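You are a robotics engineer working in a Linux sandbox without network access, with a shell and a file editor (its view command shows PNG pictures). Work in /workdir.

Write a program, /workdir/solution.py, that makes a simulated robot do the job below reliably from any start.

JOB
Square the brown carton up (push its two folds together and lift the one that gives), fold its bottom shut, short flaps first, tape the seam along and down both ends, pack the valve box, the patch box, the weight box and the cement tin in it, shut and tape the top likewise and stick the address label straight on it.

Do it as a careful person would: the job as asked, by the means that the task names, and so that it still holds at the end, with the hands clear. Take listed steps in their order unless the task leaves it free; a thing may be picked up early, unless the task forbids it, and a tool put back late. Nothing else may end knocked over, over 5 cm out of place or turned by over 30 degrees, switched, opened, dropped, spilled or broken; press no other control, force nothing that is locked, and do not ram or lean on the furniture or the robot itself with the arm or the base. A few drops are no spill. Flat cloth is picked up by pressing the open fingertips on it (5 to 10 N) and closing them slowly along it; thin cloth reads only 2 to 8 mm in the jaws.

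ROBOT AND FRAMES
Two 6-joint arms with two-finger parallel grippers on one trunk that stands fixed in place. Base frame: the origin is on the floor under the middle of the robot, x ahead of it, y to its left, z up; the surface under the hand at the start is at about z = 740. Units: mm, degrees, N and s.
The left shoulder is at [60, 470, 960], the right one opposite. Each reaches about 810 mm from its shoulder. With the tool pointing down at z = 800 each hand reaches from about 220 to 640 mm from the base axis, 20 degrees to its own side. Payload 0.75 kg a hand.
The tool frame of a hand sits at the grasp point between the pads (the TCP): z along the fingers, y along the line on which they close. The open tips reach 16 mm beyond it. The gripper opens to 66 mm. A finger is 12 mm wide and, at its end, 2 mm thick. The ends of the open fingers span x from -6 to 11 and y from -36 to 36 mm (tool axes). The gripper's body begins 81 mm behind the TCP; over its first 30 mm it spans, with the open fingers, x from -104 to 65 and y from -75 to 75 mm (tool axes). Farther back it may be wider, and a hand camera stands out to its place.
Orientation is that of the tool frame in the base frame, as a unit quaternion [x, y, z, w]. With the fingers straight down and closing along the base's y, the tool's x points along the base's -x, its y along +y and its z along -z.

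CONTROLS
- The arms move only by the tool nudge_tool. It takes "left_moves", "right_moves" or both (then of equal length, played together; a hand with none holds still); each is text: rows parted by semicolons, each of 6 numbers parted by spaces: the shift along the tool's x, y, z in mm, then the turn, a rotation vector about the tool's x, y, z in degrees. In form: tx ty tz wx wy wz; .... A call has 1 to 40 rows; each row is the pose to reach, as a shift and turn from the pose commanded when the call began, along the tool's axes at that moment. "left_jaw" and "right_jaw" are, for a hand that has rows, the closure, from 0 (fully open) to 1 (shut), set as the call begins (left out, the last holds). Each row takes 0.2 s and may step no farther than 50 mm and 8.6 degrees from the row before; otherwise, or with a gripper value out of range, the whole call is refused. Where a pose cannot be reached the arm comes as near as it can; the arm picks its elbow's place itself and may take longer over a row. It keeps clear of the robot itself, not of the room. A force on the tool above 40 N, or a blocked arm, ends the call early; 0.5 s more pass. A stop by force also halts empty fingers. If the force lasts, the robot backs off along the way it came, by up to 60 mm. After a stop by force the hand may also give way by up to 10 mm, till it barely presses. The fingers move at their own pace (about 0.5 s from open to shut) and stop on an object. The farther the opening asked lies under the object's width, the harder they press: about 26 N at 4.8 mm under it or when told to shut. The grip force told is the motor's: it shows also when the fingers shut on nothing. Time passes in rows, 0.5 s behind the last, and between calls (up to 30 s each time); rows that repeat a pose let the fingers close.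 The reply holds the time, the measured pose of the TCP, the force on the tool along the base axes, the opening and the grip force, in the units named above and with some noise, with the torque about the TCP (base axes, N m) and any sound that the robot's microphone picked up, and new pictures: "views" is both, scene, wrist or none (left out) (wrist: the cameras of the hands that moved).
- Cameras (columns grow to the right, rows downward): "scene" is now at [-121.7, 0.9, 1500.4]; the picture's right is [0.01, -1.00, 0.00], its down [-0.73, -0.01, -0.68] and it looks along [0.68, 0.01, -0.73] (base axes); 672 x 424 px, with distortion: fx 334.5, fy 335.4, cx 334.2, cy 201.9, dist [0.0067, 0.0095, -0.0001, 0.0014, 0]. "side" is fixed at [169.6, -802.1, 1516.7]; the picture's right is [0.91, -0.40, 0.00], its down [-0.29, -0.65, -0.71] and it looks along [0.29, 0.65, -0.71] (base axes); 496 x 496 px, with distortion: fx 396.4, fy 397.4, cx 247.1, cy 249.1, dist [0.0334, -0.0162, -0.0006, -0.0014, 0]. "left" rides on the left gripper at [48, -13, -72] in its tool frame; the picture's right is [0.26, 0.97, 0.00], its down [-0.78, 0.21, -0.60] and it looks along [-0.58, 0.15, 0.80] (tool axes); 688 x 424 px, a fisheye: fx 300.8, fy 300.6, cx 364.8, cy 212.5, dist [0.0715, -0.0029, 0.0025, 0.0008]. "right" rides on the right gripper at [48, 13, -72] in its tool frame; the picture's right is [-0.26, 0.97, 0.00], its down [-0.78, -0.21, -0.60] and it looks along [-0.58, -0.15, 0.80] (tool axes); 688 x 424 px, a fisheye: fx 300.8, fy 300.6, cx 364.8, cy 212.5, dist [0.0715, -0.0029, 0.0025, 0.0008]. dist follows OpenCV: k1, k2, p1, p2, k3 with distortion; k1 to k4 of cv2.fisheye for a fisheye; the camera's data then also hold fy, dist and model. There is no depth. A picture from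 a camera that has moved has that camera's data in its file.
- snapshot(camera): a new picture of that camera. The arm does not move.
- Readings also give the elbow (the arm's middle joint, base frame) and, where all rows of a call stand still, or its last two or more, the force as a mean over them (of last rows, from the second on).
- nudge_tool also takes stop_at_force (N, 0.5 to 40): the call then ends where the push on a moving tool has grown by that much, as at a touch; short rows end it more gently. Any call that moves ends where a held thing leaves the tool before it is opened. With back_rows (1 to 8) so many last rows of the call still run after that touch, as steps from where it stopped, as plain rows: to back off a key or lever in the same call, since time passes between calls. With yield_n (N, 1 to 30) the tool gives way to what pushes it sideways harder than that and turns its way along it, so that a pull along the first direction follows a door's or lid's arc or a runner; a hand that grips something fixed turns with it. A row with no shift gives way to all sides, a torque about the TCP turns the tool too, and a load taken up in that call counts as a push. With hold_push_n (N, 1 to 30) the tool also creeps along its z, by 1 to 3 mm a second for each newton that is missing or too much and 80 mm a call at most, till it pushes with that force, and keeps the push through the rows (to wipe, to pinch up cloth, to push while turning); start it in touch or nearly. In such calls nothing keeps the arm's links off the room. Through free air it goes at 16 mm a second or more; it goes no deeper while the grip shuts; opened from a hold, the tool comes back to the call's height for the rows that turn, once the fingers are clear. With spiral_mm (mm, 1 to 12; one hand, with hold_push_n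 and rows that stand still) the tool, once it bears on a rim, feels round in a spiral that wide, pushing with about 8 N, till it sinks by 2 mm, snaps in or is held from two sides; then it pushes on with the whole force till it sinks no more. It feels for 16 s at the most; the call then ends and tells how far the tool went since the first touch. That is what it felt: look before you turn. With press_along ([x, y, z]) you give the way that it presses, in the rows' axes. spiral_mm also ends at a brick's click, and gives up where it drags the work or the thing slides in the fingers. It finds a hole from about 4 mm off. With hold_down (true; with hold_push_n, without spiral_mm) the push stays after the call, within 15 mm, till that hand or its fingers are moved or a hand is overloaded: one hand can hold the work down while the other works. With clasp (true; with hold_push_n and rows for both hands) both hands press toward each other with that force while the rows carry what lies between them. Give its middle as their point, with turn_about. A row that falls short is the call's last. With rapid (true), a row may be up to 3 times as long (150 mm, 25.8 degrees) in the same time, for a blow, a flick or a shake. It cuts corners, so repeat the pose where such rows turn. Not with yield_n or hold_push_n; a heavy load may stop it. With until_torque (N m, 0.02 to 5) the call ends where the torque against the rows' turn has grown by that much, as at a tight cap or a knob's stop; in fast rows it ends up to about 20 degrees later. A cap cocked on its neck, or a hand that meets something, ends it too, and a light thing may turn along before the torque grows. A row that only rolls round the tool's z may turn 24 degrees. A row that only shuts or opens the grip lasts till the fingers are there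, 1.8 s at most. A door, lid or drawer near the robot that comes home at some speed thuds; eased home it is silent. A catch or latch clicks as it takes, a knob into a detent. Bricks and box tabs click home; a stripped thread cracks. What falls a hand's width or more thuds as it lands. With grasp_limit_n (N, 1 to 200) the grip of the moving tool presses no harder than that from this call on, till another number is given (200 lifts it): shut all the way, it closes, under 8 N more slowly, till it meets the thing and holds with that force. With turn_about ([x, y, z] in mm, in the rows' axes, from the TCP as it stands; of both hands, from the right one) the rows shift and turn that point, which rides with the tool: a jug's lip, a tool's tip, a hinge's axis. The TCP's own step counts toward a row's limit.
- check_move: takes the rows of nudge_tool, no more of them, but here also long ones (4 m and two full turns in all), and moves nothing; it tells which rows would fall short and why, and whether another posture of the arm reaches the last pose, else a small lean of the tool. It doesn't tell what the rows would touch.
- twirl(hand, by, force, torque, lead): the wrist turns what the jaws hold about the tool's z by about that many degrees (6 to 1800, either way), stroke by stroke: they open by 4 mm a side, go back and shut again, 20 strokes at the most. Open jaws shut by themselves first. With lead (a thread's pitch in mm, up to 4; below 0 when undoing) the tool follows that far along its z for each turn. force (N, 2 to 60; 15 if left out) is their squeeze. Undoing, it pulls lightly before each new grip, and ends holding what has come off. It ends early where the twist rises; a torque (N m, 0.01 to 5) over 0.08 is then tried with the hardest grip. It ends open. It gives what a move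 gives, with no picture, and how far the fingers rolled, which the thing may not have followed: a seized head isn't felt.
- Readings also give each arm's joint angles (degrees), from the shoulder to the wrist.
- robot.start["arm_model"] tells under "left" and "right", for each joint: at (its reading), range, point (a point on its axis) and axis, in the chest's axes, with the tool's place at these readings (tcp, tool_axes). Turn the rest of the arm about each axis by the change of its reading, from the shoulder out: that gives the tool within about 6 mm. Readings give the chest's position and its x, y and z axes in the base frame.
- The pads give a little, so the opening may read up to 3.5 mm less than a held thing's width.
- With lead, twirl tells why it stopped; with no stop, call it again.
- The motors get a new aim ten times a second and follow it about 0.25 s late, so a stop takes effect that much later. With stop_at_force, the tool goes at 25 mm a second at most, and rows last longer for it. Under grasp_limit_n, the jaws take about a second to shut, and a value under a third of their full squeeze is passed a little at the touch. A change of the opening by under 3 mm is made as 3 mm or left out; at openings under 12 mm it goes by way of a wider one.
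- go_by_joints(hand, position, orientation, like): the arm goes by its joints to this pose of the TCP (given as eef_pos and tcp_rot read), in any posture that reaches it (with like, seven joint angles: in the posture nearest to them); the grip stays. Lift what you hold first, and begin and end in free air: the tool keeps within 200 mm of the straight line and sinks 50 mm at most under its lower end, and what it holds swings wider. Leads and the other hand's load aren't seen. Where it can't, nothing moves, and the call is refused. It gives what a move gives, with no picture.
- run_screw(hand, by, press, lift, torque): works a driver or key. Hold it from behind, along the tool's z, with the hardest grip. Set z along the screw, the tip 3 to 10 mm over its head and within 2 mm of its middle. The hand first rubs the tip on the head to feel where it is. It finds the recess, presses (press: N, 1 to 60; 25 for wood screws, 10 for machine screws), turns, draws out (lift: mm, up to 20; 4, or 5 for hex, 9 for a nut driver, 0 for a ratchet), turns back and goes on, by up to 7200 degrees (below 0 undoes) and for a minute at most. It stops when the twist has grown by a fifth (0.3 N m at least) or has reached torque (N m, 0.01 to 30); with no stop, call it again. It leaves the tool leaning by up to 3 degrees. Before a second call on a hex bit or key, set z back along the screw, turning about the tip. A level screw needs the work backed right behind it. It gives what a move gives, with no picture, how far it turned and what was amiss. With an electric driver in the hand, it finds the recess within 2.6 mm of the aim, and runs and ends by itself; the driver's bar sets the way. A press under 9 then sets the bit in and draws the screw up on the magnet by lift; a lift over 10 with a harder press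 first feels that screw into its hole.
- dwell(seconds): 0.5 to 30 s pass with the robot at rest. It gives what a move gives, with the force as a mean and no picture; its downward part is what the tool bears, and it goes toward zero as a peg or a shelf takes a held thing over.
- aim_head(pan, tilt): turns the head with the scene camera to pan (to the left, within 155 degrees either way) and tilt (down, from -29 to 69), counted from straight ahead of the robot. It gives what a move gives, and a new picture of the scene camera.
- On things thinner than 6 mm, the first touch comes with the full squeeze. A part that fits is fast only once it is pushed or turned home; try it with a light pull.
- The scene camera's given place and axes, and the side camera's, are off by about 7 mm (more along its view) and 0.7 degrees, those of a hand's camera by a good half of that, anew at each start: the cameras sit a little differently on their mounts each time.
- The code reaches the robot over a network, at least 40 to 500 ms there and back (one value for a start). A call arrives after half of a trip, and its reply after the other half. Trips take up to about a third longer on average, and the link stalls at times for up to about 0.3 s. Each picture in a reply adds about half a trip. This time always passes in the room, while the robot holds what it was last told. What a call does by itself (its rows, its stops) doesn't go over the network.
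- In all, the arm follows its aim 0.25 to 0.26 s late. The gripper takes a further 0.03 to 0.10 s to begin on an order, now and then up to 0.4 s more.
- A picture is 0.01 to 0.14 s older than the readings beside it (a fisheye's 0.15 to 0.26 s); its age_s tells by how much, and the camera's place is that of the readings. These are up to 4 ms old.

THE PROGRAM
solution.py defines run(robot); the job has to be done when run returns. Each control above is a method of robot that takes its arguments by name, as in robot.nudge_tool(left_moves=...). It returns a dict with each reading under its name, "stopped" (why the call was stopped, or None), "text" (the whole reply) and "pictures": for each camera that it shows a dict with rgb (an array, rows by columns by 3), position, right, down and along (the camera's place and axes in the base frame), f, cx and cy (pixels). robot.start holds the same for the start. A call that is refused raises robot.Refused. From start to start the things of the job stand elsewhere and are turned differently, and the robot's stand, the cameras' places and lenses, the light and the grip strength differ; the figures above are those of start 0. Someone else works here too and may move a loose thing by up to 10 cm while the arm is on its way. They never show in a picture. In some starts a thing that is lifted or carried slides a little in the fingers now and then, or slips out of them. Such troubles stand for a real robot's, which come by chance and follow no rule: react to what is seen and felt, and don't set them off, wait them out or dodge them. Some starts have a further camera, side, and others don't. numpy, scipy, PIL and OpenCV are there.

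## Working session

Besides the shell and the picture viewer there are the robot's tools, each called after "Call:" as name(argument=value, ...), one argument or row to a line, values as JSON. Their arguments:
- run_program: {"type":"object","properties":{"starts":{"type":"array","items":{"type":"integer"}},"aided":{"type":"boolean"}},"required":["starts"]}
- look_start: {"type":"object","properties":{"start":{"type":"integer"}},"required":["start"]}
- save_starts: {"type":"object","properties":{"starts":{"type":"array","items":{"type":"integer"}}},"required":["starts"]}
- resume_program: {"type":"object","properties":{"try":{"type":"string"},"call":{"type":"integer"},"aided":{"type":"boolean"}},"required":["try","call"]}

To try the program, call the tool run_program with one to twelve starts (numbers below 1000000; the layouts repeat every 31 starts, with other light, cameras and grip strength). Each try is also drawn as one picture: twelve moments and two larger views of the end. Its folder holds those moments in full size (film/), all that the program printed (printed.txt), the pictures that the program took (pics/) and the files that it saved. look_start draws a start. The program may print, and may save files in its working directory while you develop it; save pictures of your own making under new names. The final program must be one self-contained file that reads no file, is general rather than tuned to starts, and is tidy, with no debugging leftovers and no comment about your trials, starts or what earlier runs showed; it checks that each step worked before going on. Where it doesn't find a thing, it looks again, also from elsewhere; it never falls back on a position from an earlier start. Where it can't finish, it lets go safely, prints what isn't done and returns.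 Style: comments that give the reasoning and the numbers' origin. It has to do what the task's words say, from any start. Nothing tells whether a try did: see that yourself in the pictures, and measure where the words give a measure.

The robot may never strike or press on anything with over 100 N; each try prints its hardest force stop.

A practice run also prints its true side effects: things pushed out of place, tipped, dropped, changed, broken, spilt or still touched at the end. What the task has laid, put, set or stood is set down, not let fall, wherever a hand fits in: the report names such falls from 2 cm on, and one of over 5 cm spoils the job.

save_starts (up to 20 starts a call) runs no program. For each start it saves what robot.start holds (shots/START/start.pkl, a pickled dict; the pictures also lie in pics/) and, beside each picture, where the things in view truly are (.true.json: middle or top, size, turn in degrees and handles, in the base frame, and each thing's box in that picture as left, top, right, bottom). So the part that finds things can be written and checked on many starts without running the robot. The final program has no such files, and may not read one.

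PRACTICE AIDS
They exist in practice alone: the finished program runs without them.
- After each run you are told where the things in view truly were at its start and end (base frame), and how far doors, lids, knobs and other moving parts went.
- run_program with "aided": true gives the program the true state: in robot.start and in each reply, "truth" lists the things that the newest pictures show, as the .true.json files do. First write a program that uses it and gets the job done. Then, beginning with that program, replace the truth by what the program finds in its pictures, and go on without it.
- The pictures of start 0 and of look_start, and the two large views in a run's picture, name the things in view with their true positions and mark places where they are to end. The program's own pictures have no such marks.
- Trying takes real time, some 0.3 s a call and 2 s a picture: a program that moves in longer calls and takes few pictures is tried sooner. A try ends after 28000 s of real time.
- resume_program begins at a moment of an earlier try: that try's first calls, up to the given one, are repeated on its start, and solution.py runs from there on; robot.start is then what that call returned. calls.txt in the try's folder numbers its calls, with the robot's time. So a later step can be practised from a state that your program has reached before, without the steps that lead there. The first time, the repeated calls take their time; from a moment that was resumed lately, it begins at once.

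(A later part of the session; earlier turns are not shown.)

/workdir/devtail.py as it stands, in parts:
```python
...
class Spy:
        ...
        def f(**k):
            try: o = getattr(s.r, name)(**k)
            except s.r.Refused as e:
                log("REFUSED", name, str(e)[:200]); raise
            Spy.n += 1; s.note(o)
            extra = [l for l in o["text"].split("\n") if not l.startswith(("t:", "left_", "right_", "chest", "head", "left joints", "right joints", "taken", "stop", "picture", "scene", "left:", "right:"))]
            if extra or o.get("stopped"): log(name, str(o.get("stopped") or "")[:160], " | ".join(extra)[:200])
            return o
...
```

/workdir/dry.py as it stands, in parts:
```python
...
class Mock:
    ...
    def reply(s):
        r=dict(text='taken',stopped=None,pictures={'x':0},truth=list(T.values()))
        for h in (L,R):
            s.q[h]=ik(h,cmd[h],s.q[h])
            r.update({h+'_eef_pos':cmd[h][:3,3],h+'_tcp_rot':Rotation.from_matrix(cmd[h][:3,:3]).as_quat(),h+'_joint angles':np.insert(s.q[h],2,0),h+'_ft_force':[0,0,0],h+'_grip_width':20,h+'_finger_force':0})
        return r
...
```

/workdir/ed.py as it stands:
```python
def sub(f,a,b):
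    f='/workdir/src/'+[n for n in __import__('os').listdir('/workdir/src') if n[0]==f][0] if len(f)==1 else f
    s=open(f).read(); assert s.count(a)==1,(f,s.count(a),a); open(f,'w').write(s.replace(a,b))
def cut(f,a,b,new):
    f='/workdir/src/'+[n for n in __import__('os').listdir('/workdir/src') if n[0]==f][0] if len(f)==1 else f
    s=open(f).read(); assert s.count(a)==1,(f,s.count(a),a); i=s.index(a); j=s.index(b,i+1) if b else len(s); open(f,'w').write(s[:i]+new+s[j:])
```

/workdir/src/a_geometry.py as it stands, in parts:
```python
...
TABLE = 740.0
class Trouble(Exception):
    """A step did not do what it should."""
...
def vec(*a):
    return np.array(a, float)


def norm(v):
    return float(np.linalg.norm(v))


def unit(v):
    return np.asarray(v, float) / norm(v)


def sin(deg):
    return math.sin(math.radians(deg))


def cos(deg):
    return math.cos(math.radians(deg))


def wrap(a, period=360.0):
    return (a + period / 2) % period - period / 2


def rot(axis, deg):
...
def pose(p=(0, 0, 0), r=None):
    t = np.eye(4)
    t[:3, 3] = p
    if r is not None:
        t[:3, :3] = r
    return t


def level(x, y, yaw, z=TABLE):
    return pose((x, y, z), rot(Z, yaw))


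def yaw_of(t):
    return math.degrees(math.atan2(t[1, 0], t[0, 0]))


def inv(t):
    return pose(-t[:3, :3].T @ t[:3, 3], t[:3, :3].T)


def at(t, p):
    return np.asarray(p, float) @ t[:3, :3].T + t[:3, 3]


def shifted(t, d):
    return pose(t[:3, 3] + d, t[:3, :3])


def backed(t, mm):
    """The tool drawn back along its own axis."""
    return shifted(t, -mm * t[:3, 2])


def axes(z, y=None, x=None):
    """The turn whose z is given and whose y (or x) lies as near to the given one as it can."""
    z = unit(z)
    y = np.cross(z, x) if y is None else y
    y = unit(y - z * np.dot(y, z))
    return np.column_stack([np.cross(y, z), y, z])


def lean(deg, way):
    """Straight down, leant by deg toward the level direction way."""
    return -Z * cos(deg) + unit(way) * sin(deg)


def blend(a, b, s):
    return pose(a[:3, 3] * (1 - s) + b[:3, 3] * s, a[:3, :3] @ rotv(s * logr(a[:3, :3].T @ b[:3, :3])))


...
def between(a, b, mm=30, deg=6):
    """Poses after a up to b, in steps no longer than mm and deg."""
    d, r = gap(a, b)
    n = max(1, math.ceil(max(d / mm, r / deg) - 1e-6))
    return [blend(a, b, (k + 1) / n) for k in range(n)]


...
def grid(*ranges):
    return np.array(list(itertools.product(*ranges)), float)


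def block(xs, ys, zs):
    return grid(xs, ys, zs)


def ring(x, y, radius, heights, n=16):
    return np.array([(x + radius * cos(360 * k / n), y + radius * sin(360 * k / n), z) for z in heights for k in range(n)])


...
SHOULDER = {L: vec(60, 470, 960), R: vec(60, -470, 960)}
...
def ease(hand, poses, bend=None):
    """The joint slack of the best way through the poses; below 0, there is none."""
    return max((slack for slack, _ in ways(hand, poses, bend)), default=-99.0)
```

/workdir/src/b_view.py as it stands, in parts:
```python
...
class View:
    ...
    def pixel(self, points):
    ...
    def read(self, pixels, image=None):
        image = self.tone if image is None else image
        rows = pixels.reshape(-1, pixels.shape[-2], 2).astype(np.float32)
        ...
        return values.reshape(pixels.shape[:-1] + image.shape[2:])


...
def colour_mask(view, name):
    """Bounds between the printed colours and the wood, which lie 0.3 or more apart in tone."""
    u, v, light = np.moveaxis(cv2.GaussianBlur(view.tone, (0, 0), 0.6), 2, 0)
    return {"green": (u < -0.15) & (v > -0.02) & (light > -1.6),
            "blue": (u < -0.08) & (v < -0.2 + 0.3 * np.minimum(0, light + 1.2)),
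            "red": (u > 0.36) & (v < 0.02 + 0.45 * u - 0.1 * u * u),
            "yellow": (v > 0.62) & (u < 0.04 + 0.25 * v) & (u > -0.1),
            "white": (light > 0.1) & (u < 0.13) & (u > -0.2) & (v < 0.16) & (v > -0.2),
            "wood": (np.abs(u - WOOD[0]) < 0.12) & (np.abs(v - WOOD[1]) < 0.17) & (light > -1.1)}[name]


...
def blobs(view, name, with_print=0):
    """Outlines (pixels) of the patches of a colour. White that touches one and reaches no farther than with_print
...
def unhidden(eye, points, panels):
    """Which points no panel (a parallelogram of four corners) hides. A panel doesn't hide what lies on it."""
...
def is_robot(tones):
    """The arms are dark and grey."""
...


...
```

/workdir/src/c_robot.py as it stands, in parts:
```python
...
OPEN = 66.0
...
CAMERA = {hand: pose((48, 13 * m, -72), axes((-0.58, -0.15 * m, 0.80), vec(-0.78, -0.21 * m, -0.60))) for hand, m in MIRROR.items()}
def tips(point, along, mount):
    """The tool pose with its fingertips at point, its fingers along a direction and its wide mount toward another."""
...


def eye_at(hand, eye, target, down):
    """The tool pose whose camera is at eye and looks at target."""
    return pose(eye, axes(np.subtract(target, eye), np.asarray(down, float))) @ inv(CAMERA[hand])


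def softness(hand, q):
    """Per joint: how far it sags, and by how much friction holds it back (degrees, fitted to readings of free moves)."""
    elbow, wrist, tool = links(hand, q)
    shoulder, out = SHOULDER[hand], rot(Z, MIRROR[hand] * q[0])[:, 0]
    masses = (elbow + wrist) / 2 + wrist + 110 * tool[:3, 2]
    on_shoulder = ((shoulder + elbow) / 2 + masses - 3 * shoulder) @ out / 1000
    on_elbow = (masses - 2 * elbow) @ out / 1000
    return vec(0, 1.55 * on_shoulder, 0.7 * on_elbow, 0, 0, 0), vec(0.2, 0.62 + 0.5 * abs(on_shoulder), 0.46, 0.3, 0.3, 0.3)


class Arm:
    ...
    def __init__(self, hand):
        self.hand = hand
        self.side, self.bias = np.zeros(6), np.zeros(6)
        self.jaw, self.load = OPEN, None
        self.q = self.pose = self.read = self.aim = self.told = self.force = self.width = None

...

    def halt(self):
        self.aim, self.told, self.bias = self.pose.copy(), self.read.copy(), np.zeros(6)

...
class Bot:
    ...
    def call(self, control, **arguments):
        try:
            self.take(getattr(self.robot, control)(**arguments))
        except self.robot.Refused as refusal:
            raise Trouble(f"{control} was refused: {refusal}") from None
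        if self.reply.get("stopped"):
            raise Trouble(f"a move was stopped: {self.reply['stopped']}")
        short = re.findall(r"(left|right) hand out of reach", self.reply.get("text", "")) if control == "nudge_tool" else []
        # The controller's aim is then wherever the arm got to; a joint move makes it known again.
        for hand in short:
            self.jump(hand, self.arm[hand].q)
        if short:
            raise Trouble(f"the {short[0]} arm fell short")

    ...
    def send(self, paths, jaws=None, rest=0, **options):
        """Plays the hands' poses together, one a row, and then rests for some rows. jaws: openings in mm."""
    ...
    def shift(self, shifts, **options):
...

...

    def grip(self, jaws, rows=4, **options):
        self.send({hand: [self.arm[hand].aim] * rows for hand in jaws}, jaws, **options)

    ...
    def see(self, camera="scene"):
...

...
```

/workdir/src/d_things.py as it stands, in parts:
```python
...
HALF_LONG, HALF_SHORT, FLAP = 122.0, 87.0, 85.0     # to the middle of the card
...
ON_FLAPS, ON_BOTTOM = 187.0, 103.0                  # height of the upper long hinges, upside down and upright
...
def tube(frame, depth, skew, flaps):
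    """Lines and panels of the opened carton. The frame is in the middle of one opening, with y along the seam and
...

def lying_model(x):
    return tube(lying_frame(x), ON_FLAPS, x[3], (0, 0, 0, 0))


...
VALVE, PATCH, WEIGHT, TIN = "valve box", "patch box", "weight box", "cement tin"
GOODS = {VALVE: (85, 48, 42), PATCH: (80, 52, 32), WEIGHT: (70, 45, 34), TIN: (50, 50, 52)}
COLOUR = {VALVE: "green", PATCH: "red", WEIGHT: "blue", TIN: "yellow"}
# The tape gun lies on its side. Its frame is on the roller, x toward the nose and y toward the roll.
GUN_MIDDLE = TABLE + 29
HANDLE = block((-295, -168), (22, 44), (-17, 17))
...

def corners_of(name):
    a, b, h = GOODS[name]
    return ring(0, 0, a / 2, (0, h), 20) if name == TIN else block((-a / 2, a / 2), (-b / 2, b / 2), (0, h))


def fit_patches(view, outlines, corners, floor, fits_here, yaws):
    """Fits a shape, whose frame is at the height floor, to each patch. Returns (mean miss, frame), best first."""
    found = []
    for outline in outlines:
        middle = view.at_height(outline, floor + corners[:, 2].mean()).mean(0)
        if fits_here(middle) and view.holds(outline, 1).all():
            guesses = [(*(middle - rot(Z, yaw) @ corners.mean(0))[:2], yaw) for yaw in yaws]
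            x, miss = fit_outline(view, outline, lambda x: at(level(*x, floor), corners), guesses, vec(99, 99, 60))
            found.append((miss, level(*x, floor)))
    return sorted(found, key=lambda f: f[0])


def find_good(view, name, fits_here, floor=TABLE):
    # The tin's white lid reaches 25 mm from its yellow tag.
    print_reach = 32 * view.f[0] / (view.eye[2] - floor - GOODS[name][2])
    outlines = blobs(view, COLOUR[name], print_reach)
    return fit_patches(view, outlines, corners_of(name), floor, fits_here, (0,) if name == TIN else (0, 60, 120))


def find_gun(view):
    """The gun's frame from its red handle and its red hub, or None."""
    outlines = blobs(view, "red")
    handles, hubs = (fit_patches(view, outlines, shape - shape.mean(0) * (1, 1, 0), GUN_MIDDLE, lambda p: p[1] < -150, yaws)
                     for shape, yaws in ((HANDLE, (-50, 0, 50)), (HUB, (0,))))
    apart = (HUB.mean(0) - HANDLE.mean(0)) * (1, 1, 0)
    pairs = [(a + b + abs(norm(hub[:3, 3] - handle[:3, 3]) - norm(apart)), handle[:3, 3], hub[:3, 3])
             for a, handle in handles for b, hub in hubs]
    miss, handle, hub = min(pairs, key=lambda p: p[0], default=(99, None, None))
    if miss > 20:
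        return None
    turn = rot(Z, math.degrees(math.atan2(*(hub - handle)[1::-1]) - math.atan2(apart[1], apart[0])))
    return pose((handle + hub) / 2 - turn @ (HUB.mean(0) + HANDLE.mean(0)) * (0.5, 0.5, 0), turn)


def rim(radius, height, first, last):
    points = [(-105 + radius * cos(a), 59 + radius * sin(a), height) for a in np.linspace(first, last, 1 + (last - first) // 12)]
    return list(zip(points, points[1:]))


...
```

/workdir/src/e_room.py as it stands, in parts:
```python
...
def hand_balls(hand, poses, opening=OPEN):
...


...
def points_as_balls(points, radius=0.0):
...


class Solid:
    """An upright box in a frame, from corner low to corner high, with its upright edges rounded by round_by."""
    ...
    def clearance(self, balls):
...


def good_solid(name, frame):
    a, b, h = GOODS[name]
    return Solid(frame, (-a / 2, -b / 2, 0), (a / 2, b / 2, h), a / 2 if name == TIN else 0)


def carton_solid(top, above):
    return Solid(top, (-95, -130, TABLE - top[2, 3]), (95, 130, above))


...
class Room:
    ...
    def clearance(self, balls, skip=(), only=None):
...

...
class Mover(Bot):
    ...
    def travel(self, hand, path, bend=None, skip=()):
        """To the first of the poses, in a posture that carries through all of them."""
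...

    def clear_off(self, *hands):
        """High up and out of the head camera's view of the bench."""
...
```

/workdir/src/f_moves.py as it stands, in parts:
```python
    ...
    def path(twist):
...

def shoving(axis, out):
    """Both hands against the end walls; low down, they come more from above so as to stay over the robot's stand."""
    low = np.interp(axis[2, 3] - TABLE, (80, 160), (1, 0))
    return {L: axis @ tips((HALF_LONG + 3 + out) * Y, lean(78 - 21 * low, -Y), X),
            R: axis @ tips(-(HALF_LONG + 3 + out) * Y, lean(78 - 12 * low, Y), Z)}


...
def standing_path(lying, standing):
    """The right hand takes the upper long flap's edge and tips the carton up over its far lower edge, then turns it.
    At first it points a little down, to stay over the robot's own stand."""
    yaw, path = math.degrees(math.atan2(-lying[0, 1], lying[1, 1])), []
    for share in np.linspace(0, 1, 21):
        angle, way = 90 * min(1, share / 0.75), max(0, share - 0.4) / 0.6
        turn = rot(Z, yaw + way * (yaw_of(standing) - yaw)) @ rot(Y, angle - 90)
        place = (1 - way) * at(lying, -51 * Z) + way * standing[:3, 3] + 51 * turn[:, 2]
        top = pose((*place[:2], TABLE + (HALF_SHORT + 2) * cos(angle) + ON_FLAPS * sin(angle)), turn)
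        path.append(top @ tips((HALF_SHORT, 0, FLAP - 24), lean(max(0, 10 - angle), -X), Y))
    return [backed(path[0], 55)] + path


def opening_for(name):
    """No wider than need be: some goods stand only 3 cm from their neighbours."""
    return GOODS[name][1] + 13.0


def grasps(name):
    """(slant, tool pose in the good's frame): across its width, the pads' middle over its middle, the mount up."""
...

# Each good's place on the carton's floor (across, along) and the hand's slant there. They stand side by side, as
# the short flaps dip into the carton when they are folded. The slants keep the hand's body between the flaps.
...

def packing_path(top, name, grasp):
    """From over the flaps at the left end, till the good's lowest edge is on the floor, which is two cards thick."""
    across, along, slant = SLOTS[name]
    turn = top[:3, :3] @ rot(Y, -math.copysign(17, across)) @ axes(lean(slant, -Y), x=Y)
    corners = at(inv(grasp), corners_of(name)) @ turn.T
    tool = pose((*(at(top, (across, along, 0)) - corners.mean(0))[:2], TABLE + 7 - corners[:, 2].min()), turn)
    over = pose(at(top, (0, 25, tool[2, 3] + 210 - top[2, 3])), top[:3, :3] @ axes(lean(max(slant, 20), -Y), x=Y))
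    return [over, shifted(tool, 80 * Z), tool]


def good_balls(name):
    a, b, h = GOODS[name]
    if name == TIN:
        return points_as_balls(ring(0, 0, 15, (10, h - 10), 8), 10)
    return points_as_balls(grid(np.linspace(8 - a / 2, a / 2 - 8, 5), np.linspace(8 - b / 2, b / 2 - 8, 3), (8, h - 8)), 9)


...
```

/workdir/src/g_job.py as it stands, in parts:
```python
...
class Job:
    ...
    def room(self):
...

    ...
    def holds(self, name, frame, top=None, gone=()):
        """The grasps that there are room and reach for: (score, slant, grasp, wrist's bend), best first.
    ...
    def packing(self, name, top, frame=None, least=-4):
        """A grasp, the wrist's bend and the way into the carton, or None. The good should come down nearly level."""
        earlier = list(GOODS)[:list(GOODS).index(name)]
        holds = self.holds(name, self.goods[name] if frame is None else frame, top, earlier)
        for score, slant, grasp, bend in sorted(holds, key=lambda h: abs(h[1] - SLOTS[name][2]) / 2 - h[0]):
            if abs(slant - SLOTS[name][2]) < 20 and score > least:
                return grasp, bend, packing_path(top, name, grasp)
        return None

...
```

```bash
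cd /workdir && cp -r src src_096 && cat ed.py
cat > e1.py <<'E'
from ed import *
sub('b','"green": (u < -0.15) & (v > -0.02) & (light > -1.6),','"green": (u < -0.15 - 0.3 * shade) & (v > -0.02 + 0.1 * shade),')
sub('b','(v < -0.2 + 0.3 * np.minimum(0, light + 1.2)),','(v < -0.2 - 0.3 * shade),')
sub('b','''    return {"green"''','''    # Deep shade is grainy, so a stronger colour is asked for there.
    shade = np.maximum(0, -1.2 - light)
    return {"green"''')

# ---- robot
cut('c','def eye_at','def softness','''def eye_at(hand, eye, target, down):
    """The tool pose whose camera is at eye and has target 17 degrees above its axis, well clear of the fingers."""
    return pose(eye, axes(np.subtract(target, eye), np.asarray(down, float)) @ rot(X, -17)) @ inv(CAMERA[hand])


''')
sub('c','self.jaw, self.load = OPEN, None','self.jaw, self.load, self.load_width = OPEN, None, 0.0')
sub('c','''    def halt(self):''','''    def carry(self, balls):
        """Notes that the jaws hold something. balls: its shape in the tool's frame."""
        self.load, self.load_width = balls, self.width

    def lag(self, way):
        """By how many mm the hand trails its aim in that direction; the arm gives 0.4 to 2 mm for each newton."""
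        return (self.aim - self.pose)[:3, 3] @ unit(way)

    def halt(self):''')
cut('c','''        if self.reply.get("stopped"):
            raise''','        short =','''        stopped = str(self.reply.get("stopped") or "")
        for hand, arm in self.arm.items():
            if arm.load is not None and (arm.width < arm.load_width - 12 or f"{hand} hand): the held thing left" in stopped):
                arm.load = None
                raise Trouble(f"the {hand} hand has lost what it held")
        if stopped:
            raise Trouble(f"a move was {stopped}")
''')
sub('c','''    def grip(self, jaws''','''    def press(self, steps, gives, most=12):
        """Moves hands on step by step till each trails by its give, or reads 30 N: at 40 the controller would stop."""
        def bears(hand):
            arm = self.arm[hand]
            return arm.lag(steps[hand]) > (gives[hand] if norm(arm.force) < 30 else 2)

        for _ in range(most):
            steps = {hand: step for hand, step in steps.items() if not bears(hand)}
            if not steps:
                return
            self.shift(steps, mm=3)
        raise Trouble("a hand meets nothing where it should")

    def grip(self, jaws''')

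# ---- things
cut('d','GOODS = {VALVE','COLOUR =','''SIZES = {VALVE: (85, 48, 42), PATCH: (80, 52, 32), WEIGHT: (70, 45, 34), TIN: (50, 50, 52)}
''')
cut('d','def corners_of','def fit_patches','''class Good:
    """One of the goods as it lies: its length, width and height, and its frame on the bench, with x along its length."""

    def __init__(self, name, size, frame=None):
        self.name, self.size, self.frame = name, size, frame
        a, b, h = size
        self.round = name == TIN and size == SIZES[TIN]
        if name == TIN:
            self.corners = ring(0, 0, a / 2, (0, h), 20) if self.round else ring(0, h / 2, h / 2, (-a / 2, a / 2), 20)[:, (2, 0, 1)]
        else:
            self.corners = block((-a / 2, a / 2), (-b / 2, b / 2), (0, h))
        # The jaws open no wider than need be: some goods stand only 3 cm from their neighbours.
        self.opening = b + 13.0

    def moved(self, frame):
        return Good(self.name, self.size, frame)


''')
cut('d','def find_good','def find_gun','''def find_good(view, name, fits_here, tumbled=False):
    """(mean miss, good) for each patch of its colour, best first. One that has tumbled may lie on any face."""
    a, b, h = SIZES[name]
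    sizes = [(a, b, h)] + ([] if not tumbled else [(h, a, b)] if name == TIN else [(a, h, b), (b, h, a)])
    # The tin's white lid reaches 25 mm from its yellow tag.
    outlines = blobs(view, COLOUR[name], 32 * view.f[0] / (view.eye[2] - TABLE - h))
    return sorted(((miss, good.moved(frame)) for good in (Good(name, size) for size in sizes)
                   for miss, frame in fit_patches(view, outlines, good.corners, TABLE, fits_here, (0,) if good.round else (0, 60, 120))),
                  key=lambda f: f[0])


''')
sub('d','''def rim(''','''def find_fallen_gun(view):
    """The gun's frame, or None. Its handle leaves four ways for it to lie, and the roll's place tells which."""
    wood, found = colour_mask(view, "wood").astype(np.float32), []
    for miss, handle in fit_patches(view, blobs(view, "red"), HANDLE - HANDLE.mean(0), GUN_MIDDLE, lambda p: p[1] < -50, (0, 60, 120)):
        for turn in (np.eye(3), rot(X, 180), rot(Y, 180), rot(Z, 180)) if miss < 5 else ():
            gun = handle @ pose(r=turn) @ pose(-HANDLE.mean(0))
            pixels = view.pixel(at(gun, ring(-105, 59, 48, (-20, 20), 20)))
            if view.holds(pixels).all():
                found.append((np.mean(np.maximum(view.read(pixels, wood), is_robot(view.read(pixels)) / 2)), gun))
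    bare, gun = min(found, key=lambda f: f[0], default=(1, None))
    return gun if bare < 0.25 else None


def tape_marks(view, top, spots):
    """By how much the tape's orange (0.1 to 0.3 on top, 0.5 to 1 on the walls) shows at each spot of the seam."""
    points = at(top, spots[:, None] + grid((-52, -42, 42, 52, -9, 9), [0], [0]))
    pixels = view.pixel(points)
    tones, free = view.read(pixels), unhidden(view.eye, at(top, spots), tube(top, ON_BOTTOM, 0, (90,) * 4)[1])
    warmth = tones[..., :2].sum(2)
    return (warmth[:, 4:].mean(1) - np.median(warmth[:, :4], axis=1)) * (free & np.all(view.holds(pixels) & (warmth > 0.2), 1))


def rim(''')
sub('d','''def lying_model(x):''','''def half_turned_model(x):
    """The taped carton on its side, its opening away from the robot. x: place and yaw of its walls' middle."""
    return tube(level(*x, TABLE + HALF_SHORT + 2) @ pose(51 * X, rot(Y, 90)), ON_BOTTOM, 0, (0, 0, 0, 0))


def lying_model(x):''')

# ---- room
cut('e','def good_solid','def carton_solid','''def good_solid(good):
    a, b, h = good.size
    return Solid(good.frame, (-a / 2, -b / 2, 0), (a / 2, b / 2, h), a / 2 * good.round)


''')
s=open('src/e_room.py').read()+'''
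    def back_off(self, hand):
        """Out of touch after trouble, as far as the arm reaches. A level hand may be round a flap, and first draws
        back; any other goes straight up, as it would drag the carton otherwise."""
        arm = self.arm[hand]
        if arm.load is None and arm.jaw == 0:
            self.grip({hand: min(OPEN, arm.width + 20)})
        for way in [-35 * arm.aim[:3, 2]] * bool(arm.aim[2, 2] > -0.5) + [max(0, 1060 - arm.aim[2, 3]) * Z]:
            poses = between(arm.aim, shifted(arm.aim, way), 12)
            while poses and (ease(hand, poses, arm.q[4]) < -1 or self.room.clearance(hand_balls(hand, poses[-1:]), only=("stand",)) < 0):
                poses.pop()
            if poses:
                self.send({hand: poses})

    def look_from(self, hand, eyes, spot):
        """The hand's picture of a spot, from the first of the eyes that there are reach and room for, or None."""
        def margin(tool):
            return min(ease(hand, [tool]), self.room.clearance(hand_balls(hand, [tool])) - 10)

        for eye in eyes:
            tool = max((eye_at(hand, eye, spot, (cos(roll), sin(roll), 0)) for roll in range(0, 360, 30)), key=margin)
            if margin(tool) > 5:
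                self.travel(hand, [tool])
                self.grip({hand: OPEN}, 3)
                return self.see(hand)
        return None

    def views(self, hand, spots):
        """The head's picture; then, for as long as more are asked for, the hand's from over each spot (x, y)."""
        self.clear_off(hand)
        yield self.see()
        for spot in (vec(*spot, TABLE) for spot in spots):
            home = unit((SHOULDER[hand] - spot) * (1, 1, 0))
            view = self.look_from(hand, [spot + 340 * Z + off * home for off in (20, 70, 120, 170, 220)], spot)
            if view is not None:
                yield view
'''
open('src/e_room.py','w').write(s)

# ---- moves
cut('f','def opening_for','# Each good','''def grasps(good):
    """(slant, tool pose in the good's frame): across its width, the pads' middle over its middle, the mount up."""
    height = max(good.size[2] - 24, 11)
    for yaw in range(0, 360, 30 if good.round else 180):
        way = vec(cos(yaw), sin(yaw), 0)
        for slant in (12, 24, 0, 36):
            yield slant, tips(height * Z + 11 * sin(slant) * way, lean(slant, way), way)


def taking(tool):
    """Look, approach, grip and lift. From straight behind the grasp the good would be at the picture's edge."""
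    return [tool @ pose((22, 0, -105)), backed(tool, 45), tool, shifted(tool, 80 * Z)]


''')
sub('f','def packing_path(top, name, grasp):','def packing_path(top, good, grasp):')
sub('f','SLOTS[name]','SLOTS[good.name]')
sub('f','corners_of(name)) @','good.corners) @')
cut('f','def good_balls','        return points_as_balls(ring','''def good_balls(good):
    a, b, h = good.size
    if good.round:
''')
sub('f','''def shoving(''','''def fetching(gun, home, along, slant, facing, extra_turn):
    """A fallen gun is taken by its handle's tail, so that it swings down to hang. It can then be turned about the
    plumb line and be laid down with the right side up: the hand slants, which leaves the nose ahead, and sinks round it.
    facing: whether the tool's y is the gun's (1) or against it (-1); extra_turn: 0, or 360 to turn the other way round."""
    grip, reach = at(gun, (along, 33, 0)) - 5 * Z, 10 - along
    tool = pose(grip, axes(lean(slant, gun[:3, 0]), facing * gun[:3, 1]))
    nose = at(home, (10, 33, 0))
    arc = [pose(nose + reach * (Z * sin(a) - home[:3, 0] * cos(a)) - (5 + 17 * sin(a)) * Z, axes(lean(tilt, home[:3, 0]), facing * home[:3, 1]))
           for a, tilt in zip((76, 65, 50, 35, 20, 10, 0), (35, 35, 30, 25, 20, 15, 10))]
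    up, over = shifted(tool, (reach + 40) * Z), shifted(arc[0], 60 * Z)
    turn = wrap(yaw_of(home) + 90 - math.degrees(math.atan2(gun[1, 1], gun[0, 1])), 360)
    turn -= math.copysign(extra_turn, turn)
    swing = [pose(blend(up, over, s)[:3, 3], rot(Z, s * turn) @ up[:3, :3]) for s in np.linspace(0, 1, 9)]
    return [backed(tool, 110), tool] + swing + [over] + arc


def shoving(''')
sub('f','''    return [backed(path[0], 55)] + path
''','''    # The way out leans toward the shoulder, as the arm is nearly stretched.
    return [backed(path[0], 55)] + path + [top @ tips((HALF_SHORT, -15, FLAP + 22), lean(18, Y), Y)]
''')
E
python3 e1.py; sed -n 1,94p src/a_geometry.py | grep -n -A4 -E "def (wrap|yaw_of|backed|unit)"
```

```text
def sub(f,a,b):
    f='/workdir/src/'+[n for n in __import__('os').listdir('/workdir/src') if n[0]==f][0] if len(f)==1 else f
    s=open(f).read(); assert s.count(a)==1,(f,s.count(a),a); open(f,'w').write(s.replace(a,b))
def cut(f,a,b,new):
    f='/workdir/src/'+[n for n in __import__('os').listdir('/workdir/src') if n[0]==f][0] if len(f)==1 else f
    s=open(f).read(); assert s.count(a)==1,(f,s.count(a),a); i=s.index(a); j=s.index(b,i+1) if b else len(s); open(f,'w').write(s[:i]+new+s[j:])
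30:def unit(v):
31-    return np.asarray(v, float) / norm(v)
32-
33-
34-def sin(deg):
--
42:def wrap(a, period=360.0):
43-    return (a + period / 2) % period - period / 2
44-
45-
46-def rot(axis, deg):
--
75:def yaw_of(t):
76-    return math.degrees(math.atan2(t[1, 0], t[0, 0]))
77-
78-
79-def inv(t):
--
91:def backed(t, mm):
92-    """The tool drawn back along its own axis."""
93-    return shifted(t, -mm * t[:3, 2])
94-
```

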